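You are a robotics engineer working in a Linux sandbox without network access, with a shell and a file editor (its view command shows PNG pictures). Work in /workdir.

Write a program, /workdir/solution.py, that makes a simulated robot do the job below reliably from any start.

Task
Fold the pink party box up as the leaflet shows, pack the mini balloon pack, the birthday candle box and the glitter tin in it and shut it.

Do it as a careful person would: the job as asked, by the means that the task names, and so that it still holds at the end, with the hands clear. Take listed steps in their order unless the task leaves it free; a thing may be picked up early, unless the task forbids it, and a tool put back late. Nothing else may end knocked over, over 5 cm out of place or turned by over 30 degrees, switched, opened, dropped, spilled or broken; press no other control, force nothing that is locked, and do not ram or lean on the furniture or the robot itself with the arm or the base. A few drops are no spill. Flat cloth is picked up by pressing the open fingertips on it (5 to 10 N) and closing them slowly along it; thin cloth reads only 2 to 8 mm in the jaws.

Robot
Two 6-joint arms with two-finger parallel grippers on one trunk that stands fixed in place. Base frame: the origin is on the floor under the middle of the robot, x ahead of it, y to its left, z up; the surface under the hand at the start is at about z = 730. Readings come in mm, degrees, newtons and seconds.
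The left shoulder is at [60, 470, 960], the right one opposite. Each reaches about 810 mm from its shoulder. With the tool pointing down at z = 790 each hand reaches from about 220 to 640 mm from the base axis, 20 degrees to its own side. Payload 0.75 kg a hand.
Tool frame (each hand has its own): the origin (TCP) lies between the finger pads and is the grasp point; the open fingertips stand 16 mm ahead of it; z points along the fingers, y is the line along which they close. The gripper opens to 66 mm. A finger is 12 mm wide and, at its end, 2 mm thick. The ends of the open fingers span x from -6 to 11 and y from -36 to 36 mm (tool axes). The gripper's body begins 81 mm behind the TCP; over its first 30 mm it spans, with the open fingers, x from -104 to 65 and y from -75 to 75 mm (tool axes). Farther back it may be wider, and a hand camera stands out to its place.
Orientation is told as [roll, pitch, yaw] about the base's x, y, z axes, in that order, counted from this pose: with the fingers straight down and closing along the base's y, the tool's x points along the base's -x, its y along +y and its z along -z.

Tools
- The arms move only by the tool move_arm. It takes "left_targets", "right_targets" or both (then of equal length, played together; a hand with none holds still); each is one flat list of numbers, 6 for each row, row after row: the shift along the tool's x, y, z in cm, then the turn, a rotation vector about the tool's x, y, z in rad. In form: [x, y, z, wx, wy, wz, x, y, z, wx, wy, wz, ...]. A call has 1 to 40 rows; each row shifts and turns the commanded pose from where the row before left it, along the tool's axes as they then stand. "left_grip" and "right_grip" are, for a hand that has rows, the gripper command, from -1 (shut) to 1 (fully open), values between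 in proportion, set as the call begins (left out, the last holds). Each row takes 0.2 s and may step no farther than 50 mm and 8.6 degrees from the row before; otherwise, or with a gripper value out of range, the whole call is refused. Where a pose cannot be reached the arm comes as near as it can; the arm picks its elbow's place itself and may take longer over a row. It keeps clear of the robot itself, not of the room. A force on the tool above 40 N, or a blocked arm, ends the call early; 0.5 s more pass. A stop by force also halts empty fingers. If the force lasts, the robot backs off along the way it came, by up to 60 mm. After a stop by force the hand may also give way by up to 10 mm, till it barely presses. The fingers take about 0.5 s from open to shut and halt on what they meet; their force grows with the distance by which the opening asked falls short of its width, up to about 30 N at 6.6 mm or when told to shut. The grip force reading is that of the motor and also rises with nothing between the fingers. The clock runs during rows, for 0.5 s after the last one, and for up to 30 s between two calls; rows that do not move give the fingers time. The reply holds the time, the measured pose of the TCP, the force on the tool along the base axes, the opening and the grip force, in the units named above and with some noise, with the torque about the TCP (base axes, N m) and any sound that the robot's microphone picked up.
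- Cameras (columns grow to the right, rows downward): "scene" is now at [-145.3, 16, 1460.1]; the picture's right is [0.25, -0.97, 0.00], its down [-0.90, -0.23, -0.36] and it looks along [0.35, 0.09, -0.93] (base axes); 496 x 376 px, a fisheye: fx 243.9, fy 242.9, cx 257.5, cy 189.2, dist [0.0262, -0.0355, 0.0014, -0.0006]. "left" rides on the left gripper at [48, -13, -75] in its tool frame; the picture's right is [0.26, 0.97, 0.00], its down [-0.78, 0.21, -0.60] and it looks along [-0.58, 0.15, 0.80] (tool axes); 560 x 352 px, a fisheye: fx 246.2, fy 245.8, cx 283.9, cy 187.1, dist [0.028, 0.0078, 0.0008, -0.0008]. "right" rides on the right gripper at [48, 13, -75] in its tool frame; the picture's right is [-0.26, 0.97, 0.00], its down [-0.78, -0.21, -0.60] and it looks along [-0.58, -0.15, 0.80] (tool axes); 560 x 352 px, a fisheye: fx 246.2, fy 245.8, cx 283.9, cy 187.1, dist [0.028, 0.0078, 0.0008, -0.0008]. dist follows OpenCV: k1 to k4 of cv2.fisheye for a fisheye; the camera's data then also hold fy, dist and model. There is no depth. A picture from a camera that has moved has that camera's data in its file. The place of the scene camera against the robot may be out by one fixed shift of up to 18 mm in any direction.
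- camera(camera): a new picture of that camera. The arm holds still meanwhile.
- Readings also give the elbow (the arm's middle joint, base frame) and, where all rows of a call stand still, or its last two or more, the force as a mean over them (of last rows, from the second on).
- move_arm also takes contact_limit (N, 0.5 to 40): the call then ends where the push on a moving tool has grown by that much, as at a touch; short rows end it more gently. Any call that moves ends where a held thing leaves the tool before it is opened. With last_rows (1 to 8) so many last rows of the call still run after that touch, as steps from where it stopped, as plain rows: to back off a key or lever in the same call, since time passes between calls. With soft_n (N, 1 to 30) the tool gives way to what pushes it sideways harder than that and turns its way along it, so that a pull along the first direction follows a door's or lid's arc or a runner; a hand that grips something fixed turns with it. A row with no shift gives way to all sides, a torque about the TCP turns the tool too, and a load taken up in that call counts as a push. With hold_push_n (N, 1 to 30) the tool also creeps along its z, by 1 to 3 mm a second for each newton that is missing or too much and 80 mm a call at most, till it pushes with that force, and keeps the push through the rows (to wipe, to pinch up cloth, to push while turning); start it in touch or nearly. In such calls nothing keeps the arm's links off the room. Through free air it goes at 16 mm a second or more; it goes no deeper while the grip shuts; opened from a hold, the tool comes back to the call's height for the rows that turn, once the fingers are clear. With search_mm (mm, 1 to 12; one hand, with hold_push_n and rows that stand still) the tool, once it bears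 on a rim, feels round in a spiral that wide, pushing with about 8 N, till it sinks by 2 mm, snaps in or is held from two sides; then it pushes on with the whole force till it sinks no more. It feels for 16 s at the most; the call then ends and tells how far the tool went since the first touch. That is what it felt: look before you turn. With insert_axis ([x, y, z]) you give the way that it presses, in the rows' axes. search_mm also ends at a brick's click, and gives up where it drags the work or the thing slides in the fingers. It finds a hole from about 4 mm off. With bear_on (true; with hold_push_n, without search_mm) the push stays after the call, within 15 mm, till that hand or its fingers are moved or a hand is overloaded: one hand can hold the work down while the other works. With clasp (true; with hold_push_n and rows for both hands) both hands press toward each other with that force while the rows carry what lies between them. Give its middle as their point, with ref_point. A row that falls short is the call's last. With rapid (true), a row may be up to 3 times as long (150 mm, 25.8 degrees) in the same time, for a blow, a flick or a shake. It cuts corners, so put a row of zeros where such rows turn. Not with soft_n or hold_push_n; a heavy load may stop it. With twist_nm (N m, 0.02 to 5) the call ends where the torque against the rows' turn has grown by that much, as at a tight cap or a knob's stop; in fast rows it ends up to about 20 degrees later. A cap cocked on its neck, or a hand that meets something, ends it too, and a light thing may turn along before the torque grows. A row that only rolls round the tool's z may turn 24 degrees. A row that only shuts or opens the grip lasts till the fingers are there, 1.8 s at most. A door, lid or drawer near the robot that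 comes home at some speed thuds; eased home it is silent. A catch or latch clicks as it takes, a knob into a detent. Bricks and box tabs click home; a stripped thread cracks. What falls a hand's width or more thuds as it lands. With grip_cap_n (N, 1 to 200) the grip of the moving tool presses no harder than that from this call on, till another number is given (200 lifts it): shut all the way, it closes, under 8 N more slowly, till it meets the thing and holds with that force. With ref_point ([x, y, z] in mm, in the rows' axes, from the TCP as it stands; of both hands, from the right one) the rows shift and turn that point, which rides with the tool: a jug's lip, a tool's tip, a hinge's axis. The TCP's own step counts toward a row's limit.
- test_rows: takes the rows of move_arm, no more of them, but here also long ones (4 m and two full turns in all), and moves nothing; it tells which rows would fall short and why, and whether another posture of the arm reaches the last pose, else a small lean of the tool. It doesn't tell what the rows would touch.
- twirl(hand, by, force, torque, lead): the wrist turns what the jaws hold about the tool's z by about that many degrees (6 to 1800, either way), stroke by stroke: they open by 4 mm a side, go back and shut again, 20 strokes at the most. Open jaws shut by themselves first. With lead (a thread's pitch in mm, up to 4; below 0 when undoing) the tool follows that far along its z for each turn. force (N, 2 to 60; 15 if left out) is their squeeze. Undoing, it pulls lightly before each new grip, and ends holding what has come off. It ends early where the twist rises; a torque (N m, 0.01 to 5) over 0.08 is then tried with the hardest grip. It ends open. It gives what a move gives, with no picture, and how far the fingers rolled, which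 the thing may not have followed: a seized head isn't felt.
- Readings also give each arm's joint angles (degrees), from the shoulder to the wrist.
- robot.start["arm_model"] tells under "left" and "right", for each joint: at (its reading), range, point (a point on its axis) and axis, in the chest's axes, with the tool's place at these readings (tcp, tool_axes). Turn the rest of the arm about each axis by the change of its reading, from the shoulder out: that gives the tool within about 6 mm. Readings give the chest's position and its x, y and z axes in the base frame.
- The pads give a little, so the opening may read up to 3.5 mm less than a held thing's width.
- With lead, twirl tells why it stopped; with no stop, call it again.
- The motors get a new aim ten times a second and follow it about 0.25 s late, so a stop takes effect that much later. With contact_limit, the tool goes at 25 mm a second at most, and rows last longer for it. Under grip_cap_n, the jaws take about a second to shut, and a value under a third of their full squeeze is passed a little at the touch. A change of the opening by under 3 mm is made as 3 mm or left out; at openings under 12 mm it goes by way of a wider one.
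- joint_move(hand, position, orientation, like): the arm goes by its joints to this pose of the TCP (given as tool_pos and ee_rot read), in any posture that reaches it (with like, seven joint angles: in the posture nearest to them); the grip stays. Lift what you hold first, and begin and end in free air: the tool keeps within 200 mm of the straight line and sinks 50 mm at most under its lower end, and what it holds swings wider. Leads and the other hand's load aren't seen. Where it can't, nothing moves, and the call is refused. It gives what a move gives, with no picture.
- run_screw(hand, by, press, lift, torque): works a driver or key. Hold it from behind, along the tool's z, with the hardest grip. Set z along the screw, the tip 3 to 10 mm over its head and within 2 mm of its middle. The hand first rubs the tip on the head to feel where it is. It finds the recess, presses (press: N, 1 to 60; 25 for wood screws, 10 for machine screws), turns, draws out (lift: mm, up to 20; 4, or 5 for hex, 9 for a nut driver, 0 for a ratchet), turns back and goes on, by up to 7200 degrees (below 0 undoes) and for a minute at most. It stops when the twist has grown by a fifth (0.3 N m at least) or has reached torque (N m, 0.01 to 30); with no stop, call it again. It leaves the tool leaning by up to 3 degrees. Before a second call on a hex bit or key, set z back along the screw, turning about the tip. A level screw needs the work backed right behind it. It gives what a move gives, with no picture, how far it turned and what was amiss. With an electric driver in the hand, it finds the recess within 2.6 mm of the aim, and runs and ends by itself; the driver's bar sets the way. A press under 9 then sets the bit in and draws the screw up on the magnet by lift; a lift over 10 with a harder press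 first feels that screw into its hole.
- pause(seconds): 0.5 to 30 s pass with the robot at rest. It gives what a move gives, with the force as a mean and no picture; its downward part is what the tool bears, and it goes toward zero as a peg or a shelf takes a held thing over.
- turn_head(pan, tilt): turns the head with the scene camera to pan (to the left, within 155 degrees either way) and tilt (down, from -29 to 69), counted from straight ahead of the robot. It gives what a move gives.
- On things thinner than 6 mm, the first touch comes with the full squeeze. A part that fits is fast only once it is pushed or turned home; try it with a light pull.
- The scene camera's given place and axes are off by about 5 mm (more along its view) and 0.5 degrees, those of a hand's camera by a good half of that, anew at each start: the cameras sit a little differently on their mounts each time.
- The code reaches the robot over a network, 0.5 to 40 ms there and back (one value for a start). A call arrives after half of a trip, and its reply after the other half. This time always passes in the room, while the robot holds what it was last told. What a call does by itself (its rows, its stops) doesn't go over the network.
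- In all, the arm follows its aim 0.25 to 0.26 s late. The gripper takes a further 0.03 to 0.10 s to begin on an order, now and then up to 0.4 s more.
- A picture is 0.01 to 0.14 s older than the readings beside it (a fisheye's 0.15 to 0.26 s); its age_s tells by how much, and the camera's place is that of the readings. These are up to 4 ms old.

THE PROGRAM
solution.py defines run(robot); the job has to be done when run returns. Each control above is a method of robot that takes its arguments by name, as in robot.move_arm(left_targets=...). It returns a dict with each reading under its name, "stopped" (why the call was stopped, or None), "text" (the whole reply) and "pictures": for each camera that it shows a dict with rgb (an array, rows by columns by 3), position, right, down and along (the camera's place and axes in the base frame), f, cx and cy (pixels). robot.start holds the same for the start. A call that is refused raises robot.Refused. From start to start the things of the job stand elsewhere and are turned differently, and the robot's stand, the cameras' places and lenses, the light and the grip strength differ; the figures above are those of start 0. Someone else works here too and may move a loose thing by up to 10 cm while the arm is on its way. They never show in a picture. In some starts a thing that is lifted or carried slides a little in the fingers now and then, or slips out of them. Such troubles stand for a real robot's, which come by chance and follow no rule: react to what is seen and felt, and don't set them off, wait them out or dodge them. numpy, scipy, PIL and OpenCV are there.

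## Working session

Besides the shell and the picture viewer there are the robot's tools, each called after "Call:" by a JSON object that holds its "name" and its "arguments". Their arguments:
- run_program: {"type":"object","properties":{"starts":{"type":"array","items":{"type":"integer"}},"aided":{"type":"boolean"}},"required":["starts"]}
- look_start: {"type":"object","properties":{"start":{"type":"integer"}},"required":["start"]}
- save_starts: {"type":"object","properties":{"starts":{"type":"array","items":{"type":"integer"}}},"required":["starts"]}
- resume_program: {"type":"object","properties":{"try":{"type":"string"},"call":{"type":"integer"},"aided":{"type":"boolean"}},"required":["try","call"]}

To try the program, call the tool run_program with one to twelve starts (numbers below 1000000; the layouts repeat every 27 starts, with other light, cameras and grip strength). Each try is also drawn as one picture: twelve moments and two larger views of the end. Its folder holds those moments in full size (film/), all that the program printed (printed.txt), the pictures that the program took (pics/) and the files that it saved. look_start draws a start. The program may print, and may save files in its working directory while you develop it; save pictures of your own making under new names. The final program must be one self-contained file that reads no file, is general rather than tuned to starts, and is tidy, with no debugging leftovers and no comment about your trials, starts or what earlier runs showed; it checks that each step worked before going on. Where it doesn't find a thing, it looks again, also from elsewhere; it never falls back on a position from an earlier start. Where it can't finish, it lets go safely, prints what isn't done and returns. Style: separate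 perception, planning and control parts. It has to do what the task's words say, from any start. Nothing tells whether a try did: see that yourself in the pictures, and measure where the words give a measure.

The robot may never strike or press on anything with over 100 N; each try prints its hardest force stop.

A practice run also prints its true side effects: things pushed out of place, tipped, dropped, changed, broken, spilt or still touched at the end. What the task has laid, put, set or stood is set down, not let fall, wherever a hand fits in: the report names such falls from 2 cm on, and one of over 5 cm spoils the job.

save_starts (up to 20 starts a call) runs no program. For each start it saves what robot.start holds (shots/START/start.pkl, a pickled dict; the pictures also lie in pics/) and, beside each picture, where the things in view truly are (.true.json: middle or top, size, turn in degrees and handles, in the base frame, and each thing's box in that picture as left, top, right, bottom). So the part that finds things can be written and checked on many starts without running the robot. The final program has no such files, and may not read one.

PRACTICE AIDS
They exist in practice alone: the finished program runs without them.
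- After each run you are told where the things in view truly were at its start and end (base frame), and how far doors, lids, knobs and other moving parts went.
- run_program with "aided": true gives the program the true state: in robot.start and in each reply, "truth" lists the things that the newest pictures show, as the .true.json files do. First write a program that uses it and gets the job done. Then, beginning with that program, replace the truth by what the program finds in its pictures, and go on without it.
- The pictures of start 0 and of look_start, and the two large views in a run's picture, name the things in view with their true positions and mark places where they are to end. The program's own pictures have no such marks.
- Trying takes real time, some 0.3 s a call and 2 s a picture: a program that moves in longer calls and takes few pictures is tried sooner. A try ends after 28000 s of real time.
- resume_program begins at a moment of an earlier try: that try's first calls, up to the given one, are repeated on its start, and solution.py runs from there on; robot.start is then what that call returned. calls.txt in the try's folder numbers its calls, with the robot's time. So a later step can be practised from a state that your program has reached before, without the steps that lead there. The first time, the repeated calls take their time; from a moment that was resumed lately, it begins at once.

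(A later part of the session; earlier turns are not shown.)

```bash
cd /workdir && sed -n 481,960p solution.py
```

```text
    return Box(*best[1], box.angles, box.tilt)


def match(views, box):
    """How much pink, less how much background, the box would cover in the pictures."""
    masks = [shadow(view, box) > 0 for view in views]
    return sum((int(view.card[mask].sum()) - int(view.ground[mask].sum())) / view.carrier.closeness ** 2
               for view, mask in zip(views, masks))


def bare_share(view, box):
    """The share of the box's place in a picture at which the background shows."""
    mask = shadow(view, box) > 0
    return (view.ground[mask].sum() + 1) / (view.ground[mask].sum() + view.card[mask].sum() + 1)


def shows(views, box):
    """Whether the box is to be seen at that place in one of the pictures."""
    return any(view.card[shadow(view, box) > 0].sum() > 400 and bare_share(view, box) < 0.3 for view in views)


def blur(view, box):
    """How far the outline in a picture lies from the box's, as a rule (px)."""
    misfit = outline_misfit(view, box, 4)[3]
    return np.median(np.abs(misfit)) if len(misfit) > 20 else np.inf


def scan_crease(views, box, name, expected):
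    """The fold of one crease that matches best; where the pictures do not tell, the expected one stays."""
    angles = [expected] + [expected + change for change in range(-104, 105, 8) if -4 < expected + change < 108]
    return box.folded({name: max(angles, key=lambda a: match(views, box.folded({name: a})) - 6 * abs(a - expected))})


def track(views, box, loose=(), lifted=False):
    """The box as the pictures show it; the first is the scene's. `loose` names the creases that were worked on."""
    def refined(guess):
        for name in loose:
            guess = scan_crease(views, guess, name, box.angles[name])
        guess = fit_outline(views, guess, doubt_of(guess, 8, 8 * lifted), (30, 20, 12))
        return fit_outline(views, guess, doubt_of(guess, 4, 4 * lifted, loose), (12, 8, 5, 3))
    found = [refined(box)]
    if not lifted and bare_share(views[0], found[0]) > 0.06:
        moved = box
        for reach, yaws in ((160, range(-48, 49, 6)), (32, range(-6, 7, 3))):
            moved = search_table(views[0], moved, reach, yaws)
        found.append(refined(moved))
    return max(found, key=lambda guess: match(views, guess))


def recover(views, box, loose):
    """Tracks a box that lies on the table after a mishap: first for its place, then for its folds."""
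    place = track(views, Box(*box.place, box.angles), loose).place
    return track(views, Box(*place, box.angles), 2 * loose)


# ---------------------------------------------------------------------------
# Perception: the goods
# ---------------------------------------------------------------------------

SHELF_SIDE = -330.0


def goods_mask(view, name):
    red, green, blue = view.rgb.transpose(2, 0, 1)
    total = red + green + blue + 40
    if name == "balloon pack":
        return (blue - red > 0.1 * total) & (blue - green > 0.04 * total)
    if name == "candle box":
        return (green - blue - 0.8 * np.abs(red - green) > 0.095 * total) & (red > green - 0.02 * total)
    return (green - red > 0.06 * total) & (green - blue > 0.07 * total)


def goods_rim(name):
    length, width, height = GOODS[name]
    if name == "glitter tin":
        outline = np.array([turn(Z, a) @ X * length / 2 for a in range(0, 360, 10)])
    else:
        corners = np.array([(1, 1, 0), (-1, 1, 0), (-1, -1, 0), (1, -1, 0)]) * [length / 2, width / 2, 0]
        outline = np.linspace(corners, np.roll(corners, 1, 0), 6)[1:].reshape(-1, 3)
    return np.vstack([outline, outline + height * Z])


def spot_goods(views, name, near, reach):
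    """The place within reach where the thing's colour shows best, or None. `near` also tells its top's height."""
    step, radius = 3.0, GOODS[name][0] / 2
    maps = [sample(goods_mask(view, name), view.from_above(near, reach + 60, step, near[2])) for view in views]
    ticks = np.arange(-60, 61, step)
    distance = np.hypot(ticks[:, None], ticks)
    disc = ((distance < radius) - 1.0 * (np.abs(distance - radius - 16) < 8)) / (distance < radius).sum()
    score = np.minimum(cv2.matchTemplate(np.max(maps, 0), disc.astype(np.float32), cv2.TM_CCORR), 0.7)
    offsets = np.moveaxis(np.indices(score.shape), 0, -1) * step - reach
    score[near[1] + offsets[..., 1] < SHELF_SIDE] = 0
    best = np.unravel_index((score - np.linalg.norm(offsets, axis=-1) / 1500).argmax(), score.shape)
    return np.array([*(near[:2] + offsets[best]), near[2]]) if score[best] > 0.2 else None


def fit_goods(views, name, top, levels):
    """The frame under a thing that was spotted at `top` and lies on one of the levels, or None."""
    body, ways = goods_rim(name), np.array([(turn(Z, a) @ X)[:2] for a in range(0, 360, 10)]).T
    ring = top + np.array([turn(Z, a) @ X * (GOODS[name][0] / 2 + 26) for a in range(0, 360, 15)])
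    extents = []
    for view in views:
        region = cv2.fillPoly(np.zeros(view.card.shape, np.uint8), [np.int32(view.project(ring))], 1)
        _, labels, stats, _ = cv2.connectedComponentsWithStats(region * goods_mask(view, name))
        areas = stats[1:, cv2.CC_STAT_AREA]
        if areas.sum() > 0.06 * region.sum() > 0:
            pixels = np.argwhere(np.isin(labels, 1 + np.flatnonzero(areas > 0.02 * areas.max() + 2)))[:, ::-1]
            extents.append((view, (pixels @ ways).max(0)))
    if not extents:
        return None

    def misfit(x, level):
        points = apply(pose([*x[:2], level], turn(Z, x[2])), body)
        excess = [(view.project(points) @ ways).max(0) - extent - x[3] for view, extent in extents]
        return np.concatenate(excess + [4 * x[3:]])

    def fit_on(level):
        yaws = (0,) if name == "glitter tin" else (0, 45, 90, 135)
        fits = [least_squares(misfit, [*top[:2], yaw, 0], loss="cauchy", args=(level,), max_nfev=25) for yaw in yaws]
        x, y, yaw, rim_width = min(fits, key=lambda fit: fit.cost).x
        return abs(rim_width - 0.3) + 0.8 * levels.index(level), pose([x, y, level], turn(Z, yaw))
    return min(map(fit_on, levels), key=lambda fit: fit[0])[1]


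# ---------------------------------------------------------------------------
# Planning: room for the arms
# ---------------------------------------------------------------------------


def lofted(sections, spacing):
    """Points on the skin of a body given by its cross sections (z, x from, x to, y from, y to)."""
    points = []
    for a, b in zip(sections, sections[1:]):
        for z, x0, x1, y0, y1 in np.linspace(a, b, int(abs(a[0] - b[0]) / spacing) + 2):
            xs, ys = (np.linspace(lo, hi, int((hi - lo) / spacing) + 2) for lo, hi in ((x0, x1), (y0, y1)))
            points += [(x, y, z) for x in xs for y in ys if x in (x0, x1) or y in (y0, y1)]
    return np.array(points)


FINGER = lofted([(0, -3.5, 6, 0, 2), (-20, -11, 11, 1.7, 10), (-60, -26, 22, 5, 24), (-88, -31, 25, 6, 28)], 10)
PALM = np.vstack([lofted(part, 14) for part in (
    [(-88, -24, 15, -76, 76), (-116, -24, 15, -76, 76)],
    [(-95, 15, 63, -25, 25), (-118, 15, 63, -25, 25)],
    [(-110, -40, 25, -20, 20), (-160, -40, 25, -25, 25), (-245, -32, 32, -32, 32)],
    [(-113, -105, -75, -24, 24), (-145, -120, -40, -24, 24), (-163, -100, -40, -24, 24)])])


def hand_points(gap):
    finger = FINGER + [0, gap / 2, 0]
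    return np.vstack([finger, finger * [1, -1, 1], PALM])


def arm_points(arm, q, gap):
    """Points on the hand, on what it carries and on the forearm."""
    joints = arm.chain.links(q)[1]
    forearm = np.linspace(joints[4], joints[2], 12)[:, None] + 32 * np.vstack([np.eye(3), -np.eye(3)])
    return np.vstack([apply(arm.hand_at(q), np.vstack([hand_points(gap), arm.carried])), forearm.reshape(-1, 3)])


def box_points(box):
    return np.vstack([apply(frame, PANELS[name].grid) for name, frame in box.frames().items()])


def room_left(points):
    """How far points stay from the table, the robot's own platform, the leaflet, the goods and the shelf."""
    x, y, h = points[:, 0], points[:, 1], points[:, 2] - TABLE

    def outside(*distances):
        return (np.linalg.norm(np.maximum(distances, 0), axis=0) + np.minimum(np.max(distances, axis=0), 0)).min()
    return min(h.min(), outside(x - 177, h - 107), outside(490 + 0.3 * h - x, 350 - y, h - 230),
               outside(y - 8, h - 26), outside(560 - x, y + 330))


def detours(arm, end):
    """Ways to `end` as lists of joint positions, the shorter ones first."""
    def beside(q, shift, back):
        return arm.joints_for(pose(shift) @ backed(arm.hand_at(q), back), q)

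    yield [end]
    shifts = [(height * Z, back) for height, back in ((60, 0), (0, 60), (60, 60), (130, 0), (130, 60))]
    shifts += [(70 * Z + 90 * turn(Z, a) @ X, 0) for a in (180, 225, 135, 270, 90)]
    shifts += [(200 * Z, 0), (70 * Z - 160 * X, 0)]
    for shift, back in shifts:
        first, middle, last = (beside(q, shift, back) for q in np.linspace(arm.aim, end, 3))
        ways = [first, end], [last, end], [beside(arm.aim, shift[2] * Z, back), last, end], [first, middle, end]
        yield from (way for way in ways if all(q is not None for q in way))


def free_way(arm, other, box, end, gap, margin=24.0):
    """Joint positions to pass on the way to `end`: the first way that keeps clear, or else the clearest."""
    things = cKDTree(box_points(box))
    neighbour = cKDTree(arm_points(other, other.aim, other.gap))

    def clearances(q):
        points = arm_points(arm, q, gap)
        return np.array([things.query(points, distance_upper_bound=60)[0].min(), room_left(points) + 4,
                         neighbour.query(points, distance_upper_bound=80)[0].min() - 15])
    ends = [(arm.hand_at(q), clearances(q) - 3) for q in (arm.aim, end)]

    def spare(q):
        """Near the start and the end of the way the arm need not be much clearer than it is there."""
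        needs = [clear + 0.15 * gap_between(hand, arm.hand_at(q))[0] for hand, clear in ends]
        return (clearances(q) - np.minimum(np.minimum(*needs), margin)).min()

    best = -np.inf, [end]
    for way in detours(arm, end):
        least = np.inf
        for a, b in zip([arm.aim] + way, way):
            for q in np.linspace(a, b, int((np.abs(b - a) / [2, 2, 2, 5, 4, 8]).max()) + 3)[1:]:
                if least > best[0]:
                    least = min(least, spare(q))
        if least >= 0:
            return way
        if least > best[0]:
            best = least, way
    if best[0] < 6 - margin:
        raise Trouble(f"the {arm.side} arm has no free way")
    return best[1]


def way_out(arm, other, box):
    """How near the other arm a hand comes as it backs out of the box, and the pose at which it is out."""
    things, neighbour = cKDTree(box_points(box)), cKDTree(arm_points(other, other.joints, other.gap))
    hand, q, nearest = arm.hand, arm.joints, np.inf
    for distance in range(0, 120, 10):
        q = arm.joints_for(backed(arm.hand, distance), q)
        if q is None:
            break
        hand, points = arm.hand_at(q), arm_points(arm, q, arm.gap)
        nearest = min(nearest, neighbour.query(points)[0].min())
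        if things.query(points)[0].min() > 25 and hand[2, 3] > TABLE + 50:
            break
    return nearest, hand


# ---------------------------------------------------------------------------
# Planning: hand poses for the moves that fold the box
# ---------------------------------------------------------------------------


PARKING = {"left": (330, 400, 1010), "right": (330, -150, 1000)}


def hand_pose(point, pointing, camera):
    """The fingers point along `pointing`; the small camera is on the side of `camera`."""
    z = unit(pointing)
    y = unit(np.cross(z, camera))
    return pose(point, np.column_stack([np.cross(y, z), y, z]))


def slant(side, outward, ahead=0.0):
    """Downward; the wrist stands out to one side of the box and towards its lid by these angles."""
    return -unit([np.tan(np.radians(ahead)), side * np.tan(np.radians(outward)), 1])


def pitched(x, angle, height=0.0):
    """The blank raised, with its lid end turned up about the line across it at x."""
    return pose(height * Z) @ hinge([x, 0, 0], Y, -angle)


def drag_stance(box):
    """Both fingertips on the blank's floor, at the end of it where the hand has more room."""
    return max((box.frame @ hand_pose([x, 0, CARD + 1], -Z, -X) for x in (35, -30)),
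               key=lambda hand: min(40, room_left(apply(hand, PALM))))


def lever_stance(box):
    """One fingertip inside the front wall's crease, the other beyond its edge: pose, the first one's inset, span.

    A flat wall is taken at its thumb notch, which leaves the jaws more room."""
    panel, angle = PANELS["front wall"], np.radians(box.angles["front wall"])
    length, aside = (47.0, -1.2) if angle < 0.15 else (panel.length, 30.0)
    reach, height = length * np.cos(angle), length * np.sin(angle)
    inset = np.clip(61 - reach, 6, 16)
    pivot = panel.crease - panel.out * inset + aside * Y + CARD / 2 * Z
    hand = box.frame @ pose(pivot, turn(panel.axis, -2.65)) @ hand_pose(panel.out * 65.3 / 2, -Z, Y)
    return hand, inset, inset + reach - 0.09 * height


def wall_grip(box, angle):
    """The front wall pinched from its edge, as it stands at that angle."""
    return box.folded({"front wall": angle}).frames()["front wall"] @ hand_pose([-72.5, 30, CARD / 2], X, Y)


def flap_grip(box, side, y):
    """A flat side flap pinched from its end, with the fingertips that far from the box's middle."""
    return box.frames()[SIDE_NAME[side] + " outer wall"] @ hand_pose([-5, side * y, CARD / 2], -side * Y, -X)


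def flap_lowered(place, height, roll, bend):
    """The right hand holds the blank by its flap; the blank's left end is rolled down, and the flap bent up."""
    tilt = pose(height * Z) @ hinge([0, -83.3, 0], X, -roll)
    return flap_grip(Box(*place, {"right outer wall": bend}, tilt), RIGHT, 132)


def back_grip(box):
    """The back wall pinched from its left upper corner."""
    return box.frames()["back wall"] @ hand_pose([96.5, 71, CARD / 2], turn(Z, -41) @ -Y, X)


def hold_down(box, side):
    """Both fingertips on a flat outer wall."""
    return box.frame @ hand_pose([0, side * 118, CARD + 1], slant(side, 22), side * Y)


# The hand's slant (outward, ahead) and its turn about itself at the start, the middle and the end of an ear's way.
EAR_STANCE = {
    (LEFT, "back"): ((39, 41, 41), (5, -13, -20), (113, 158, 142)),
    (LEFT, "front"): ((32, 26, 26), (1, 2, 4), (82, 56, 50)),
    (RIGHT, "back"): ((29, 31, 30), (-1, -15, -20), (104, 133, 135)),
    (RIGHT, "front"): ((17, 18, 32), (-7, -9, 8), (76, 38, 26)),
}
EAR_GAP = {"back": 36.0, "front": 26.0}


def ear_push(box, side, end, angle, away=0.0):
    """The ear stands between the fingers, and the outer one's tip pushes it near its lower edge."""
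    name, sign = f"{SIDE_NAME[side]} {end} ear", 1 if end == "back" else -1
    outward, ahead, spin = (np.interp(angle, [0, 72, 144], knots) for knots in EAR_STANCE[side, end])
    wall = np.interp(angle, [0, 100], [box.angles[end + " wall"], 90])
    axes, ear = box.frame[:3, :3], box.folded({name: angle, end + " wall": wall}).frames()[name]
    reach = np.interp(angle, [0, 80, 144], [37, 31, 38])
    tip = hand_pose(apply(ear, [sign * 65.5, side * (80 + reach), 0]),
                    axes @ slant(side, outward, ahead), axes @ turn(Z, side * spin) @ X)
    finger = np.array([1, sign * side, 1])
    depth = apply(inverse(ear) @ tip, FINGER[FINGER[:, 2] == 0] * finger)[:, 2].max()
    return pose(-(depth + away) * ear[:3, 2]) @ tip @ pose([0, -finger[1] * EAR_GAP[end] / 2, 0])


def side_wall(box, side, outer, top, inner):
    """The inner wall's frame with the three creases of that side at these angles."""
    name = SIDE_NAME[side]
    angles = {name + " outer wall": outer, name + " wall top": top, name + " inner wall": inner}
    return box.folded(angles).frames()[name + " inner wall"]


def side_grip(box, side, outer, top):
    """The inner wall pinched from its edge."""
    return side_wall(box, side, outer, top, 0) @ hand_pose([-14, side * 177, CARD / 2], -side * Y, X)


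def astride(box, side, tip, gap, lean):
    """The jaws close across a side of the box; `tip` is the end of the finger that is nearer to the box's middle."""
    hand = hand_pose((0, 0, 0), box.frame[:3, :3] @ slant(side, lean), box.frame[:3, 0])
    return pose(tip + gap / 2 * hand[:3, 1] * np.sign(hand[:3, 1] @ box.frame[:3, 1] * side)) @ hand


def flap_sweep(box, side, gap):
    """The inner finger comes down outside a raised side flap and, well below its edge, pushes it over the ears."""
    edge = apply(inverse(box.frame) @ box.frames()[SIDE_NAME[side] + " inner wall"], [0, side * 199, 0])
    out, low = max(side * edge[1], 130) + 24, np.clip(edge[2] - 18, 45, 63)
    stations = ((out, edge[2] + 30), (out, low), (out - 40, low), (75, 63), (44, 63))
    return [astride(box, side, apply(box.frame, [-14, side * y, z]), gap, 0) for y, z in stations]


def roll_push(box, side, angles, reach, gap, lean=0.0):
    """The inner finger bears with its tip on the inner wall, that far from its crease."""
    return astride(box, side, apply(side_wall(box, side, *angles), [-14, side * (145 + reach), -1]), gap, lean)


def flap_watch(box, side):
    """The hand stands over a side flap that is to be rolled."""
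    return box.frame @ hand_pose([-14, side * 150, 130], -Z, X)


def wall_squeeze(box, side, height, gap, lean):
    """The jaws astride a side wall, the outer fingertip against it at that height."""
    return astride(box, side, apply(box.frame, [-14, side * 84.8, height]), -gap, lean)


def ridge_hold(box, side, lean=18):
    """Both fingertips on top of a finished side wall."""
    return box.frame @ hand_pose([-10, side * 80, 60], slant(side, lean), side * Y)


def ear_draw(box, side, part):
    """The fingers lie across the top edges of both ears and have drawn them that part of the way: pose and gap."""
    name = SIDE_NAME[side]
    goal = {"front wall": 91, "back wall": 94.5, name + " front ear": 104, name + " back ear": 104}
    frames = box.folded({crease: (1 - part) * box.angles[crease] + part * goal[crease] for crease in goal}).frames()
    a, b = (apply(frames[f"{name} {end} ear"], [sign * 95.5, side * 116.6, CARD / 2])
            for end, sign in (("front", -1), ("back", 1)))
    hand = hand_pose((a + b) / 2, box.frame[:3, :3] @ slant(side, 48), side * box.frame[:3, 1])
    return hand @ pose([-8, 0, 9]), np.linalg.norm(a - b) - 8


def wall_pinch(box, side):
    """A finished side wall between the jaws."""
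    return box.frame @ hand_pose([-24, side * 80, 30], -Z, X)


def goods_grip(frame, pitch):
    """A thing taken by its long sides. Its frame lies under its middle, with x along its length."""
    return frame @ hand_pose([-1, 0, 5.5], slant(LEFT, 0, -pitch), X)


def lid_flap(name, side):
    """For a flap of the lid: the way along its crease to the end where the hand is, and a point on that crease."""
    if name == "tuck flap":
        return side * Y, PANELS[name].crease + side * 48 * Y
    return X, PANELS[name].crease + 174 * X


def corner_grip(box, name, side, angle, slope=30, camera=1):
    """A flap of the lid pinched from its corner."""
    along, point = lid_flap(name, side)
    out, a = PANELS[name].out, np.radians(slope)
    grip = hand_pose(point + 28 * out, -along * np.cos(a) - out * np.sin(a), camera * out)
    return box.folded({name: angle}).frames()[name] @ grip


def crimp_grip(box, name, side, angle, gap, slope=62, camera=1):
    """The jaws astride a crease of the lid: one finger behind the lid, the other with its tip on the flap."""
    along, point = lid_flap(name, side)
    out, a, frames = PANELS[name].out, np.radians(slope), box.folded({name: angle}).frames()
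    tip = apply(inverse(frames["lid"]) @ frames[name], point - 20 * along + 34 * out - 3.5 * Z)
    return frames["lid"] @ hand_pose(tip - gap / 2 * Z, -along * np.cos(a) - out * np.sin(a), -camera * along)


TUCKED = 121.0


def lid_span(box, lid, tuck):
    """Where one fingertip bears on the lid and the other on the tuck flap."""
    frames = box.folded({"lid": lid, "tuck flap": tuck}).frames()
    return apply(frames["lid"], [170, 22, -0.5]), apply(frames["tuck flap"], [232, 22, -0.5])


def lid_hand(box, lid, tuck, gap, finger):
    """The jaws astride the tuck flap's crease, with the back finger (1) on the lid or the front one (-1) on the flap.

    They stand a little askew, which keeps the wrist off the end of its range."""
    level = unit(np.subtract(*lid_span(box, np.clip(lid, 20, 58), TUCKED)))
    left, tip = box.frame[:3, 1], lid_span(box, lid, tuck)[finger < 0]
    pointing = turn(level, -8) @ np.cross(left, level)
    return hinge(tip, pointing, 5) @ hand_pose(tip - finger * level * gap / 2, pointing, -left)


def viewpoint(target, bearing, tilt, spin, distance):
    """The hand's camera is that far from the target; the fingers lean by `tilt` and point towards `bearing`."""
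    axes = turn(turn(Z, bearing) @ -Y, tilt) @ turn(Z, spin) @ FINGERS_DOWN
    return pose(target - axes @ (distance * unit([-0.27, 0, 1]) + [45, 0, -91]), axes)


# Hand poses from which the blank's pictures tell an arm's errors apart best.
CALIBRATION_POSES = {
    "left": [viewpoint([400, 230, TABLE], *stance) for stance in (
        (-30, 20, -90, 200), (-45, 20, -120, 200), (60, 45, 135, 240), (75, 35, -120, 200),
        (-180, 35, -45, 200), (60, 50, 15, 240), (-15, 30, 45, 200), (-75, 40, 150, 200))],
    "right": [viewpoint([370, 150, TABLE], *stance) for stance in (
        (60, 40, -75, 240), (30, 25, 15, 200), (120, 55, -30, 280), (120, 45, 45, 240),
        (30, 25, -180, 200), (105, 35, -165, 200), (75, 40, 105, 240), (75, 55, -90, 240))],
}
OVERVIEW = {"left": (-50, 25, 50, 330), "right": (60, 25, -60, 330)}
SIDE_VIEW = {"left": (-90, 55, -60, 300), "right": (90, 55, 60, 300)}
SEARCH_POSES = [viewpoint([x, y, TABLE], 45, 10, 0, 300) for x, y in ((310, -130), (450, -180), (450, -30), (330, 60))]


def survey_pose(arm, box, stance):
    """The hand's camera looks at the box, or as near to it as the arm reaches."""
    middle = np.array([340, 110, TABLE + 30])
    target = np.clip(box.frame[:3, 3], middle - [10, 30, 0], middle + [60, 80, 0])
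    hands = [viewpoint(point, *stance[arm.side]) for point in np.linspace(target, middle, 5)]
    return next((hand for hand in hands if arm.joints_for(backed(hand, -10)) is not None), hands[-1])


def plan_grasp(arm, name, frame, box, spot):
    """The hand's poses for taking a thing and, in the box's frame, for setting it down on the spot.

    The hand is to keep clear of the box, and the arm is to be as little stretched as may be."""
    card, skin, choices = cKDTree(box_points(box)), hand_points(GOODS[name][1] + 9), []

    def strain(hand, q):
        points = apply(hand, skin)
        room = min(room_left(points[-len(PALM):]), card.query(points)[0].min() + 4)
        return 3 * max(0, 10 - room) + max(0, 50 - q[2]) + max(0, 42 - q[2])
    for pitch in (18, 22, 26, 30, 34):
        place = goods_grip(pose(spot), pitch)
        end = arm.joints_for(box.frame @ place)
        if end is None:
```

```bash
cd /workdir && sed -n 961,1400p solution.py
```

```text
            continue
        placing = pitch + strain(box.frame @ place, end)
        for spin in np.arange(0, 360, 20) if name == "glitter tin" else (0, 180, -8, 8, 172, 188):
            pick = goods_grip(frame @ pose(rotation=turn(Z, spin)), pitch)
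            q = arm.joints_for(pick)
            if q is not None and abs(q[5]) < 166 and arm.joints_for(raised(pick, 80), q) is not None:
                crooked = 0 if name == "glitter tin" else abs(wrap(spin, 180))
                rolling = abs(q[5] - end[5]) + 2 * abs(q[5] - arm.aim[5])
                choices.append((placing + strain(pick, q) + crooked + rolling / 60, pick, place))
    if not choices:
        raise Trouble(f"the {name} is out of reach")
    return min(choices, key=lambda choice: choice[0])[1:]


# ---------------------------------------------------------------------------
# Control. A hand's pose is that of the point between the ends of its fingers.
# ---------------------------------------------------------------------------

TIP = pose([2.5, 0, 16])
OPENING = 66.0
SAG = np.array([0.15, 0.152, 0.135, 0.85, 0.85, 0.85])
DEAD_BAND = np.array([0.27, 0.0, 0.48, 0.18, 0.16, 0.38])
DEAD_BAND_BY_LOAD = np.array([0.0, 0.093, 0.0, 0.0, 0.0, 0.0])
PUSH_GAIN = 1.3
ROW_TIME = 0.2
ROW_LIMIT = (48.0, 8.4)
JOINT_STEP = 10.0
NOTHING = np.empty((0, 3))


def camera_mount(side):
    m = 1 if side == "left" else -1
    axes = np.array([[0.2560 * m, 0.9667, 0], [-0.7757, 0.2054 * m, -0.5968], [-0.5769, 0.1528 * m, 0.8024]])
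    return pose([48, -13 * m, -75], Rotation.from_matrix(axes.T).as_matrix())


class Head:
    """Carries the scene camera. Its errors are a shift and a turn."""

    doubt = np.array([12.0] * 3 + [0.6] * 3)
    closeness = 0.3

    def __init__(self):
        self.errors = np.zeros(6)

    def camera_at(self, told, errors=None):
        e = self.errors if errors is None else errors
        return told @ pose(e[:3], from_rotvec(e[3:]))


class Arm:
    """One arm: its calibration, its state and the rows that drive it."""

    doubt = np.array([0.7, 0.7, 0.7, 2.0, 2.0, 3.0, 6.0, 6.0, 4.0, 3.0, 3.0, 3.0, 0.35, 0.35, 0.35])
    closeness = 1.0

    def __init__(self, start, side):
        self.side = side
        self.chain = Chain(start, side)
        self.mount = camera_mount(side)
        self.errors = np.zeros(15)
        self.joints = self.chain.home.copy()
        self.carried = NOTHING
        self.read(start)
        self.resync()

    def hand_at(self, q, errors=None):
        """True hand pose for joint readings. Errors: joint zeros, shoulder shift, camera shift and turn."""
        e = self.errors if errors is None else errors
        return pose(e[6:9]) @ self.chain.forward(q + e[:6]) @ TIP

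    def camera_at(self, q, errors=None):
        e = self.errors if errors is None else errors
        mount = pose(e[9:12], from_rotvec(e[12:15])) @ pose(rotation=self.mount[:3, :3])
        return self.hand_at(q, e) @ inverse(TIP) @ pose(self.mount[:3, 3]) @ mount

    def joints_for(self, hand, seed=None):
        """Joint readings for a hand pose, next to the seed if one is given; None if out of reach."""
        tool = pose(-self.errors[6:9]) @ hand @ inverse(TIP)
        q = self.chain.posture(tool) if seed is None else self.chain.solve(tool, seed + self.errors[:6])
        if q is None or not self.chain.within(q - self.errors[:6]):
            return None
        return q - self.errors[:6]

    def reach(self, hand, seed=None):
        """Joint readings for a hand pose that the arm has to reach."""
        q = self.joints_for(hand, seed)
        if q is None:
            raise Trouble(f"the {self.side} arm does not reach {np.round(hand[:3, 3])}")
        return q

    @property
    def hand(self):
        return self.hand_at(self.joints)

    @property
    def goal(self):
        return self.hand_at(self.aim)

    def read(self, reply):
        s = self.side
        self.reading = pose(reply[s + "_tool_pos"], from_rpy(reply[s + "_ee_rot"]))
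        rough = np.array(reply[s + "_joint angles"], float)[JOINTS]
        fine = self.chain.solve(self.reading, rough)
        self.joints = rough if fine is None or np.abs(fine - rough).max() > 1 else fine
        self.gap = reply[s + "_finger_gap"]

    def resync(self):
        """The robot has set its command so that the arm stays; how exactly is not known."""
        self.command = self.chain.forward(self.joints - SAG * self.chain.load(self.joints))
        self.command_known = False
        self.aim = self.joints.copy()
        self.lead = np.zeros(6)
        self.trim = np.zeros(6)
        self.push, self.push_point = np.zeros(3), np.zeros(3)

    def rest_on(self, finger):
        """Takes the pose that the hand has got to as its aim, bearing on one fingertip. Returns pose and tip."""
        self.aim, self.trim[:] = self.joints.copy(), 0
        self.push_point = np.array([1.2, finger * self.gap / 2, 0])
        return self.hand, apply(self.hand, self.push_point)

    def command_for(self, q):
        """The commanded pose that takes the joints on to q, given their sag and their friction."""
        self.lead = np.clip(self.lead + (q - self.aim) / 0.15, -1, 1)
        self.aim = q
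        weight, load = self.chain.load(q), self.chain.load(q, -PUSH_GAIN * self.push, apply(TIP, self.push_point))
        if self.push[2] < -4:
            self.lead[1] = np.sign(weight - load)[1]
        band = DEAD_BAND + DEAD_BAND_BY_LOAD * np.abs(weight)
        return self.chain.forward(q + self.trim - SAG * load + band * self.lead)

    def row_to(self, command):
        step = inverse(self.command) @ command
        self.command = command
        return [*(step[:3, 3] / 10), *np.radians(to_rotvec(step[:3, :3]))]


class Body:
    """Both arms, moved by hand poses in the base frame."""

    def __init__(self, robot):
        self.robot = robot
        self.left, self.right = Arm(robot.start, "left"), Arm(robot.start, "right")
        self.heard = ""
        self.box = None

    def take(self, reply):
        self.left.read(reply)
        self.right.read(reply)
        self.heard += str(reply.get("heard", ""))
        return reply

    def call(self, control, **arguments):
        """Runs one of the robot's controls and takes in its readings."""
        try:
            return self.take(control(**arguments))
        except self.robot.Refused as refusal:
            self.left.resync()
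            self.right.resync()
            raise Trouble(str(refusal)) from None

    def wake(self, arm):
        """Makes the commanded pose known; the hand has to be in free air."""
        q = arm.joints
        command = arm.chain.forward(q - SAG * arm.chain.load(q))
        self.call(self.robot.joint_move, hand=arm.side, position=command[:3, 3].tolist(),
                  orientation=to_rpy(command[:3, :3]).tolist())
        arm.resync()
        arm.command, arm.command_known, arm.aim = command, True, q

    def other(self, arm):
        return self.right if arm is self.left else self.left

    def play(self, arm, path, gap=None, still=0, partner=None, **options):
        """Runs through joint positions while the other hand goes to `partner`."""
        paths, other = {arm: list(path)}, self.other(arm)
        if partner is not None:
            shares = np.linspace(0, 1, len(path) + 1)[1:]
            paths[other] = [other.reach(blend(other.goal, partner, share), other.aim) for share in shares]
        rows = {mover: [] for mover in paths}
        for i in range(len(path) + still):
            ends = {mover: (mover.command, mover.command_for(qs[min(i, len(qs) - 1)])) for mover, qs in paths.items()}
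            parts = 1 + int(max((np.array(gap_between(*pair)) / ROW_LIMIT).max() for pair in ends.values()))
            for mover, pair in ends.items():
                rows[mover] += [mover.row_to(blend(*pair, (part + 1) / parts)) for part in range(parts)]
        order = dict(options)
        if gap is not None:
            order[arm.side + "_grip"] = float(np.clip(2 * gap / OPENING - 1, -1, 1))
        for first in range(0, len(rows[arm]), 40):
            for mover in rows:
                order[mover.side + "_targets"] = np.ravel(rows[mover][first:first + 40]).tolist()
            reply = self.call(self.robot.move_arm, **order)
            if not reply["stopped"] and "out of reach" not in reply["text"]:
                continue
            kept = other.aim, other.push
            arm.resync()
            other.resync()
            if len(arm.carried) or "left the tool" not in (reply["stopped"] or ""):
                raise Trouble((reply["stopped"] or f"the {arm.side} arm fell short").split(";")[0])
            if partner is None and kept[1].any():
                other.push = kept[1]
                self.play(other, [kept[0]])
            reached = np.abs(np.array(path) - arm.joints).max(1).argmin()
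            return self.play(arm, path[reached:], gap, still, partner, **options)

    @staticmethod
    def line(arm, *poses, speed=110, spin=30):
        """Joint positions along straight lines through the poses."""
        path, here = [arm.aim], arm.goal
        for target in poses:
            distance, angle = gap_between(here, target)
            rows = max(1, int(np.ceil(max(distance / speed, angle / spin) / ROW_TIME)))
            while True:
                part = [path[-1]]
                for row in range(1, rows + 1):
                    part.append(arm.reach(blend(here, target, row / rows), part[-1]))
                if np.abs(np.diff(part, axis=0)).max() < JOINT_STEP or rows > 60:
                    break
                rows += 1 + rows // 2
            path += part[1:]
            here = target
        return path[1:]

    def move(self, arm, poses, speed=110, spin=30, **options):
        self.play(arm, self.line(arm, *poses, speed=speed, spin=spin), **options)

    def swing(self, arm, target, gap=None, **options):
        """To a pose by the joints, round what stands in the way."""
        if not arm.command_known:
            with suppress(Trouble):
                self.wake(arm)
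        path = [arm.aim]
        for stop in free_way(arm, self.other(arm), self.box, arm.reach(target), max(arm.gap, gap or 0)):
            probe = [arm.chain.forward(q) for q in np.linspace(path[-1], stop, 11)]
            distance, angle = 10 * np.max([gap_between(a, b) for a, b in zip(probe, probe[1:])], axis=0)
            rows = int(np.ceil(max(distance / 35, angle / 6.8, np.abs(stop - path[-1]).max() / 8, 1)))
            path += list(np.linspace(path[-1], stop, rows + 1)[1:])
        arm.trim[:] = 0
        self.play(arm, path[1:], gap=gap, **options)

    def grip(self, arm, gap, still=2, **options):
        self.play(arm, [arm.aim], gap=gap, still=still, **options)

    def glide(self, arm, target, **options):
        """Comes down to a pose exactly: no joint turns back on the last stretch, and the error is taken up."""
        end = arm.reach(target, arm.aim)
        near = arm.reach(raised(target, 9), end)
        step = np.where(near < end, -1, 1) * np.maximum(np.abs(near - end), 0.4)
        self.play(arm, self.line(arm, arm.hand_at(end + 2.5 * step)) + [end + 1.7 * step, end + step], **options)
        arm.trim += np.clip(arm.aim - arm.joints, -1, 1)
        self.play(arm, [end + step / 2, end], **options)

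    def lower(self, arm, target, **options):
        """Comes straight down to a pose, and takes up what the arm stays too high."""
        self.move(arm, [target], **options)
        short = (arm.hand - target)[2, 3]
        if short > 9:
            raise Trouble(f"something is in the way of the {arm.side} hand")
        if short > 2:
            self.move(arm, [raised(target, 1 - min(short, 7))], **options)

    def press(self, arm, contact, force):
        """Comes down on a surface and bears on it."""
        self.glide(arm, contact)
        arm.push, arm.push_point = -min(force, 12) * Z, np.zeros(3)
        self.play(arm, [arm.aim])
        arm.push = -force * Z
        self.move(arm, [raised(contact, (arm.hand - contact)[2, 3])])

    def let_up(self, arm, poses, **options):
        """Stops pushing and moves on."""
        arm.push = np.zeros(3)
        self.move(arm, poses, **options)

    def wait(self, seconds):
        self.call(self.robot.pause, seconds=seconds)

    def arm_at(self, side):
        return self.left if side == LEFT else self.right

    def let_go(self, arm, gap=44, distance=70):
        here = arm.goal
        self.let_up(arm, [here, here, backed(here, distance)], gap=gap, grip_cap_n=200)

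    def release(self, arm):
        """Takes away a hand that bears on something."""
        self.let_up(arm, [backed(arm.hand, 12), backed(arm.hand, 90)])

    def park(self, arm, **options):
        self.swing(arm, hand_pose(PARKING[arm.side], -Z, -X), **options)


# ---------------------------------------------------------------------------
# Looking: takes the pictures and keeps track of where things are
# ---------------------------------------------------------------------------

HEAD_POSES = ((10, 54), (30, 62), (-5, 62))
TABLE_MIDDLE = (350, 200, 0)
GOODS_MIDDLE = np.array([410, -120, TABLE + 25])
GOODS_LEVELS = (TABLE + 9, TABLE)


class Lookout(Body):

    def __init__(self, robot):
        super().__init__(robot)
        self.head = Head()
        self.box = Box(*TABLE_MIDDLE)

    def view(self, arm=None):
        """A picture from a hand's camera, or else from the scene camera."""
        name = arm.side if arm else "scene"
        if arm:
            self.wait(0.5)
        picture = self.robot.camera(camera=name)["pictures"][name]
        if arm:
            return View(picture, arm, arm.joints.copy())
        axes = np.array([picture["right"], picture["down"], picture["along"]]).T
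        return View(picture, self.head, pose(picture["position"], Rotation.from_matrix(axes).as_matrix()))

    def look(self, *arms, expected=(), lifted=False):
        """Sees where the box is now. `expected` tells how far the creases that were worked on should be folded."""
        views = [self.view()] + [self.view(arm) for arm in arms]
        self.box = track(views, self.box.folded(dict(expected)), list(expected), lifted)
        if not lifted and not shows(views, self.box):
            raise Trouble("the box is not where it was")

    def find_box(self):
        """Looks all over the table for the box, if need be with the head turned. Returns the picture that shows it."""
        for pan, tilt in HEAD_POSES:
            self.call(self.robot.turn_head, pan=pan, tilt=tilt)
            scene = self.view()
            box = search_table(scene, Box(*TABLE_MIDDLE, self.box.angles), 220, range(-72, 73, 4))
            box = fit_outline([scene], box, doubt_of(box, 10), (30, 20, 12, 8))
            if shows([scene], box):
                self.box = box
                return scene
        raise Trouble("the box is not to be seen")

    def survey(self, creases):
        """Looks from all sides where the box is and how far these creases are folded."""
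        views = [self.view()]
        for arm in (self.left, self.right):
            for stance in (OVERVIEW, SIDE_VIEW):
                self.swing(arm, survey_pose(arm, self.box, stance), gap=OPENING)
                views.append(self.view(arm))
            self.park(arm)
        box = recover(views, self.box, creases)
        if not shows(views, box):
            views[0] = self.find_box()
            box = recover(views, self.box, creases)
        self.box = box

    def calibrate(self):
        """Pictures of the flat blank from many sides tell how far hands and cameras are from where they are read."""
        self.find_box()
        self.park(self.right, gap=OPENING)
        for _ in range(3):
            before, views = self.box.place, []
            for arm in (self.left, self.right):
                for hand in CALIBRATION_POSES[arm.side]:
                    self.swing(arm, hand, gap=OPENING)
                    views.append(self.view(arm))
                self.park(arm)
            views.append(self.find_box())
            if np.abs(self.box.place - before).max() < 5:
                break
        carriers = [self.left, self.right, self.head]
        self.box = fit_outline(views, self.box, doubt_of(self.box, 30), (45, 35, 25, 15, 8, 5, 4, 3), carriers)
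        if sum(blur(view, self.box) > 0.8 for view in views) > 3:
            for carrier in carriers:
                carrier.errors[:] = 0
            raise Trouble("the cameras do not agree on the blank")

    def locate(self, name, views, near, reach, levels=GOODS_LEVELS):
        top = spot_goods(views, name, near, reach)
        return None if top is None else fit_goods(views, name, top, levels)

    def find(self, name):
        """The frame under one of the goods; the right hand looks from several places if the scene camera fails."""
        frame = self.locate(name, [self.view()], GOODS_MIDDLE, 260)
        for hand in SEARCH_POSES:
            if frame is None:
                self.swing(self.right, hand, gap=OPENING)
                frame = self.locate(name, [self.view(), self.view(self.right)], GOODS_MIDDLE, 320)
        if frame is None:
            raise Trouble(f"the {name} is not to be seen")
        return frame


# ---------------------------------------------------------------------------
# The job, step by step
# ---------------------------------------------------------------------------

LANDING = np.array([335.0, 170.0, 18.0])
WORKPLACE = np.array([350.0, 158.0, 0.0])
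PACKING_PLACE = np.array([335.0, 112.0, 44.0])
CLOSING_PLACE = np.array([315.0, 105.0, 0.0])
SETTING_TIME = 8.0
TABLE_FRICTION = 0.45
DRAG_PRESS = 14.0


def side_creases(side):
    return [f"{SIDE_NAME[side]} {part}" for part in ("outer wall", "wall top", "inner wall")]


def ears_of(side):
    return [f"{SIDE_NAME[side]} {end} ear" for end in ("front", "back")]


def closed_side(side):
    return dict(zip(side_creases(side) + ears_of(side), (90, 83, 97, 90, 90)))


class Job(Lookout):

    def __init__(self, robot):
        super().__init__(robot)
        self.first_place = None
        self.spot = np.array([5.0, 0.0, CARD])

    def approach(self, arm, plan, gap, lifted=False):
        """Takes the hand to the pose that `plan` gives for the box, and on if the box then shows elsewhere."""
        for _ in range(3):
            target = plan(self.box)
            self.swing(arm, target, gap=gap, grip_cap_n=200)
            self.look(arm, lifted=lifted)
            if gap_between(plan(self.box), target)[0] < 14:
                return
        raise Trouble("the box does not stay in its place")

    def pinch(self, arm):
        self.grip(arm, 0, still=3, grip_cap_n=200)
        self.check_hold(arm)

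    @staticmethod
    def check_hold(arm, least=0.5):
        if arm.gap < least:
```

```bash
cd /workdir && sed -n 1401,1720p solution.py
```

```text
            raise Trouble(f"the {arm.side} hand does not hold the card")

    def check_fold(self, name, least):
        if self.box.angles[name] < least:
            raise Trouble(f"the {name} stands at only {self.box.angles[name]:.0f} degrees")

    @contextmanager
    def carrying(self, arm, set_down):
        """If a step goes wrong while the hand still has its load, that is set down before the trouble is passed on."""
        try:
            yield
        except Trouble:
            if arm.gap > 0.5:
                self.back_out(self.other(arm))
                self.park(self.other(arm))
                set_down()
            raise
        finally:
            arm.carried = NOTHING

    # The front wall and the back wall

    def drag_blank(self):
        """Slides the blank under both fingertips to where the left hand can work on its front wall."""
        arm, goal = self.left, np.array([np.clip(self.first_place[0] - 35, 364, 415), 220])
        for _ in range(4):
            if (np.abs(self.box.place[:2] - goal) < [14, 16]).all():
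                return
            self.approach(arm, lambda box: raised(drag_stance(box), 70), OPENING)
            self.press(arm, drag_stance(self.box), DRAG_PRESS)
            way, start = np.array([*(goal - self.box.place[:2]), 0]), arm.hand
            arm.push = arm.push + DRAG_PRESS * TABLE_FRICTION * unit(way)
            self.move(arm, [pose(way + 4 * unit(way)) @ arm.goal], speed=60)
            self.box = Box(*(self.box.place + (arm.hand - start)[:3, 3] * [1, 1, 0]), self.box.angles)
            arm.push = -DRAG_PRESS * Z
            self.move(arm, [arm.hand])
            self.let_up(arm, [raised(arm.goal, 12), raised(arm.goal, 70)])
            self.look(arm)

    def lever_front_wall(self):
        """The jaws squeeze between the wall's edge and the card inside its crease, and the hand rolls."""
        arm, name = self.left, "front wall"
        panel, start = PANELS[name], np.radians(self.box.angles[name])
        self.approach(arm, lambda box: raised(lever_stance(box)[0], 45 + panel.length * np.sin(start)), OPENING)
        stance, inset, span = lever_stance(self.box)
        out, axis = self.box.frame[:3, :3] @ panel.out, self.box.frame[:3, :3] @ panel.axis
        inner, fresh = -np.sign(stance[:3, 1] @ out), start < 0.15
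        top, still = (55, 2) if fresh else (52, 18)
        self.move(arm, [raised(stance, 30 + panel.length * np.sin(start))])
        self.press(arm, stance, 20)
        arm.rest_on(inner)
        self.move(arm, [pose(out * ((65.3 - span) / 2 + 1)) @ arm.goal], gap=0, grip_cap_n=13, still=6)
        hand, tip = arm.rest_on(inner)

        def at(roll):
            shift = inner * inset * (np.cos(start) - np.cos(start + np.radians(1.15 * roll))) / 2
            return hinge(tip, axis, roll) @ hand @ pose([0, shift, 0])
        if fresh:
            self.move(arm, [at(1.1)], still=1)
        try:
            self.move(arm, [at(r) for r in np.linspace(0, top, 11)[1:]], spin=40, still=still, grip_cap_n=10)
            pinched = self.leave_lever(arm, inner, axis, top)
        except Trouble:
            roll = int(gap_between(stance, arm.hand)[1])
            if roll > 30:
                self.roll_back(arm, inner, axis, roll - 25, 4)
            raise
        self.move(arm, [raised(stance, 100)], gap=OPENING)
        self.look(arm, expected={name: 76 if pinched else 0.6 * (np.degrees(start) + 1.15 * top) - 8})

    def leave_lever(self, arm, finger, axis, roll):
        """Eases off, rolls back and lets go. Tells whether the jaws had shut on the wall and folded it right over."""
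        self.roll_back(arm, finger, axis, 0)
        if arm.gap > 35:
            self.roll_back(arm, finger, axis, 2, 4)
            self.roll_back(arm, finger, axis, roll - 28, 7)
            self.let_up(arm, [raised(arm.hand, 15), raised(arm.hand, 55)])
            return False
        self.roll_back(arm, finger, axis, roll + 6)
        self.let_up(arm, [raised(arm.hand, 1)])
        self.let_go(arm, 40, 80)
        return True

    def roll_back(self, arm, finger, axis, angle, widen=0):
        """The hand rolls back on one fingertip: lifted at a flat angle, that would take the card along."""
        hand, tip = arm.rest_on(finger)
        wider, arm.push = hand @ pose([0, -finger * widen / 2, 0]), -11 * Z
        grip = dict(gap=arm.gap + widen, grip_cap_n=200) if widen else {}
        self.move(arm, [hinge(tip, axis, -a) @ wider for a in np.linspace(0, angle, 2 + angle // 7)], spin=40, **grip)

    def raise_front_wall(self):
        """Pinches the wall, turns the blank straight and folds the wall far over. Keeps hold of it."""
        arm = self.left
        overhang = max(0, PANELS["front wall"].length * np.cos(np.radians(self.box.angles["front wall"])) - 24)
        self.approach(arm, lambda box: raised(pose(-overhang * box.frame[:3, 0]) @ wall_grip(box, 85), 70), OPENING)
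        grip = wall_grip(self.box, 85)
        wide = pose(-overhang * self.box.frame[:3, 0]) @ grip
        self.move(arm, [raised(wide, 40), raised(wide, -1), raised(grip, -1)])
        self.move(arm, [grip], gap=0, grip_cap_n=200, still=3)
        self.check_hold(arm)
        self.tow(arm, (360, 210, 0))
        self.move(arm, [wall_grip(self.box, a) for a in np.linspace(85, 141, 8)[1:]], spin=25)
        self.wait(SETTING_TIME)
        self.move(arm, [wall_grip(self.box, a) for a in np.linspace(141, 85, 8)[1:]], spin=25)
        self.box = self.box.folded({"front wall": 85})

    def hand_over(self):
        """The left hand lifts the front of the blank and the right one takes it by its right flap."""
        left, right, start, angles = self.left, self.right, self.box.place, self.box.angles

        def lifted(f):
            place = start + (np.array([340, 150, 0]) - start) * np.clip(1.4 * f - 0.4, 0, 1)
            return Box(*place, angles, pitched(255, -30 * min(1, 1.5 * f)))
        self.move(left, [wall_grip(lifted(f), 85) for f in np.linspace(0, 1, 9)[1:]], speed=70, spin=20)
        self.box = lifted(1)
        self.check_hold(left)
        self.approach(right, lambda box: backed(flap_grip(box, RIGHT, 132), 110), 56, lifted=True)
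        self.move(right, [flap_grip(self.box, RIGHT, 132)])
        self.pinch(right)

    def lower_by_front_wall(self):
        self.box = Box(345, 175, 0, self.box.angles)
        self.move(self.left, [wall_grip(self.box, 85)], speed=60, spin=20)

    def lower_by_flap(self):
        place, stages = (345, 180, 0), ((150, 0, 0), (100, 19, 0), (40, 8, 17))
        self.move(self.right, [flap_lowered(place, *stage) for stage in stages], speed=70)
        self.box = Box(*place, self.box.angles)

    def lower_by_back_wall(self):
        stages = ((36, LANDING - [18, 0, 0], 62), (38, LANDING - [5, 0, 0], 30), (44, LANDING, 3))
        above, *down = (raised(back_grip(Box(*place, {"back wall": angle})), height) for angle, place, height in stages)
        self.move(self.left, [above], speed=90)
        self.move(self.left, down, speed=50)
        self.box = Box(*LANDING, self.box.angles)

    def hold_out(self, place, tilt):
        """The right hand carries the blank to that pose; it rolls a little, since the blank droops."""
        hold = flap_grip(Box(*place, tilt=tilt), RIGHT, 132)
        self.box = Box(*place, self.box.angles, tilt)
        self.move(self.right, [hinge(hold[:3, 3], self.box.frame[:3, 0], 4.5) @ hold], spin=25)
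        self.check_hold(self.right)

    def crease_flap(self, side):
        """Bends a side flap up at the first crease of the wall's top, which then gives way before the second."""
        arm, grip = self.arm_at(side), flap_grip(self.box, side, 141)
        self.move(arm, [grip])
        self.pinch(arm)
        bent = [hinge(apply(grip, 3 * Z), side * self.box.frame[:3, 0], a) @ grip for a in np.linspace(0, 104, 12)]
        self.move(arm, bent[1:], spin=35, speed=150)
        self.move(arm, bent[-2:4:-1], spin=35)
        self.let_go(arm, 40)
        self.box = self.box.folded({SIDE_NAME[side] + " wall top": 46})

    def crease_left_flap(self):
        self.hold_out((350, 25, 0), pitched(-5, 5, 165))
        self.approach(self.left, lambda box: backed(flap_grip(box, LEFT, 141), 90), 60, lifted=True)
        self.crease_flap(LEFT)

    def take_back_wall(self):
        """The right hand holds the blank out and the left one takes it by its back wall."""
        left, place, tilt = self.left, (330, 60, 22), pitched(-5, 22, 190)
        self.swing(left, raised(backed(back_grip(Box(*place, tilt=tilt)), 130), 30), gap=56)
        self.hold_out(place, tilt)
        self.approach(left, lambda box: backed(back_grip(box), 90), 56, lifted=True)
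        self.move(left, [back_grip(self.box)])
        self.pinch(left)

    def crease_right_flap(self):
        self.grip(self.right, 20)
        self.crease_flap(RIGHT)
        self.park(self.right)
        self.check_hold(self.left)

    def raise_back_wall(self):
        """Sets the blank down by its back wall and folds that far over."""
        arm, folding = self.left, np.array([362.0, 205, 6])

        def at(angle, place):
            return raised(back_grip(Box(*place, {"back wall": angle})), 1)
        self.lower_by_back_wall()
        self.move(arm, [at(a, LANDING + (folding - LANDING) * min(1, (a - 44) / 60))
                        for a in np.linspace(44, 138, 16)[1:]], spin=25)
        self.wait(SETTING_TIME)
        self.move(arm, [at(a, folding) for a in np.linspace(138, 86, 8)[1:]], spin=25)
        self.move(arm, [at(84, WORKPLACE)], speed=70)
        self.let_go(arm, 40)
        self.box = Box(*WORKPLACE, {"front wall": 80})
        self.look(arm, expected={"back wall": 78, "left wall top": 46, "right wall top": 46})

    def raise_long_walls(self):
        if self.box.angles["back wall"] < 60:
            self.drag_blank()
            for _ in range(5):
                if self.box.angles["front wall"] < 50:
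                    self.lever_front_wall()
            self.check_fold("front wall", 45)
            self.raise_front_wall()
            with self.carrying(self.left, self.lower_by_front_wall):
                self.hand_over()
            with self.carrying(self.right, self.lower_by_flap):
                self.let_go(self.left, 40, 110)
                self.box = self.box.folded({"front wall": 82})
                if self.box.angles["left wall top"] < 20:
                    self.crease_left_flap()
                self.take_back_wall()
            with self.carrying(self.left, self.lower_by_back_wall):
                self.crease_right_flap()
            self.raise_back_wall()
        self.check_fold("front wall", 65)
        self.check_fold("back wall", 65)

    # The ears

    def hold(self, side):
        """That side's hand holds the blank down on the table."""
        arm = self.arm_at(side)
        self.approach(arm, lambda box: backed(hold_down(box, side), 90), 60)
        self.press(arm, hold_down(self.box, side), 20)

    def fold_ear(self, side, end):
        arm, name = self.arm_at(side), f"{SIDE_NAME[side]} {end} ear"
        first = min(self.box.angles[name], 60)

        def start(box):
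            return ear_push(box, side, end, first, away=EAR_GAP[end] / 2 - 3)
        self.approach(arm, lambda box: pose(side * 42 * box.frame[:3, 1] + 26 * Z) @ start(box), EAR_GAP[end])
        self.move(arm, [start(self.box)])
        self.move(arm, [ear_push(self.box, side, end, a) for a in np.linspace(first, 143, 16)[1:]], speed=60)
        self.wait(SETTING_TIME)
        path = [ear_push(self.box, side, end, a, away=1) for a in np.linspace(143, 72, 6)[1:]]
        self.move(arm, path + [raised(path[-1], 60)], speed=80)
        self.look(arm, expected={name: 84})
        self.check_fold(name, 60)

    def fold_ears(self):
        for side, ends in ((RIGHT, ("back", "front")), (LEFT, ("front", "back"))):
            ends = [end for end in ends if self.box.angles[f"{SIDE_NAME[side]} {end} ear"] < 60]
            if ends:
                self.hold(-side)
                for end in ends:
                    self.fold_ear(side, end)
                if side == RIGHT:
                    self.release(self.left)

    # The side walls

    def tow(self, arm, place):
        """Slides the box by the wall that the hand holds."""
        grip = inverse(self.box.frame) @ arm.goal
        self.move(arm, [Box(*on).frame @ grip for on in np.linspace(self.box.place, place, 4)[1:]], speed=70)
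        self.box = Box(*place, self.box.angles)

    def shift_box(self, place):
        """The left hand takes the box by its finished left wall and slides it. Keeps hold of it."""
        arm = self.left
        self.approach(arm, lambda box: raised(wall_pinch(box, LEFT), 60), 36)
        self.move(arm, [raised(wall_pinch(self.box, LEFT), 40), wall_pinch(self.box, LEFT)])
        self.pinch(arm)
        self.tow(arm, place)

    def move_box(self, place):
        if (np.abs(self.box.place - place) > [12, 12, 6]).any():
            self.shift_box(place)
            self.let_go(self.left, 30, 60)

    def raise_side(self, side, slide=0.0):
        """Takes the side flap by its inner wall and draws the outer wall up, while the other hand slides the box."""
        arm, names = self.arm_at(side), side_creases(side)
        first, last = ((0, 88), (84, 28)) if side == LEFT else ((0, 60), (76, 20))

        def start(box):
            grip, edge = side_grip(box, side, *first), apply(box.frames()[names[2]], [-14, side * 197, CARD / 2])
            return pose(edge - apply(grip, -20 * Z)) @ grip
        self.approach(arm, lambda box: backed(start(box), 60), 40)
        box = self.box
        self.move(arm, [start(box), side_grip(box, side, *first)], speed=70)
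        self.pinch(arm)
        shift = slide * box.frame[:3, 1]
        way = [pose(t * shift) @ side_grip(box, side, *(np.array(first) + t * np.subtract(last, first)))
               for t in np.linspace(0, 1, 10)[1:]]
        self.move(arm, way, speed=60, partner=pose(shift) @ self.other(arm).goal if slide else None)
        box = self.box = Box(*(box.place + shift), box.angles)
        self.wait(SETTING_TIME / 2)
        self.move(arm, [side_grip(box, side, 62, 32), side_grip(box, side, 48, 36)], speed=60)
        self.let_go(arm, 30, 45)
        self.box = box.folded({names[1]: 38})
        self.look(arm, expected={names[0]: 42})
        self.check_fold(names[0], 20)

    def hold_ridge(self, side, lean=18):
        """That side's hand holds the box down by its finished wall."""
        arm = self.arm_at(side)
        self.approach(arm, lambda box: backed(ridge_hold(box, side, lean), 50), 50)
        self.press(arm, ridge_hold(self.box, side, lean), 16)

    def draw_ears(self, side):
        """Two fingers bear on the ears' top edges and draw them together, which holds both long walls upright."""
        arm, gap = self.arm_at(side), ear_draw(self.box, side, 0)[1]
        self.approach(arm, lambda box: raised(backed(ear_draw(box, side, 0)[0], 50), 30), gap)
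        stance, gap = ear_draw(self.box, side, 0)
        self.move(arm, [raised(stance, 14)], gap=gap)
        self.press(arm, stance, 6)
        for part in (0.33, 0.67, 1):
            stance, gap = ear_draw(self.box, side, part)
            arm.push = -(6 + 6 * part) * Z
            self.move(arm, [stance])
            self.grip(arm, gap, still=1)
        self.box = self.box.folded({"front wall": 88, "back wall": 88})
        self.look(self.other(arm))
        self.ease_front_wall(arm, gap)

    def ease_front_wall(self, arm, gap):
        """The front finger lets its ear go back if the wall leans inwards, where it would bar the inner wall's way."""
        for _ in range(2):
            lean = self.box.angles["front wall"] - 90
            if lean < 0.5:
                return
            slack = 3 + min(lean, 3)
            gap += slack
```

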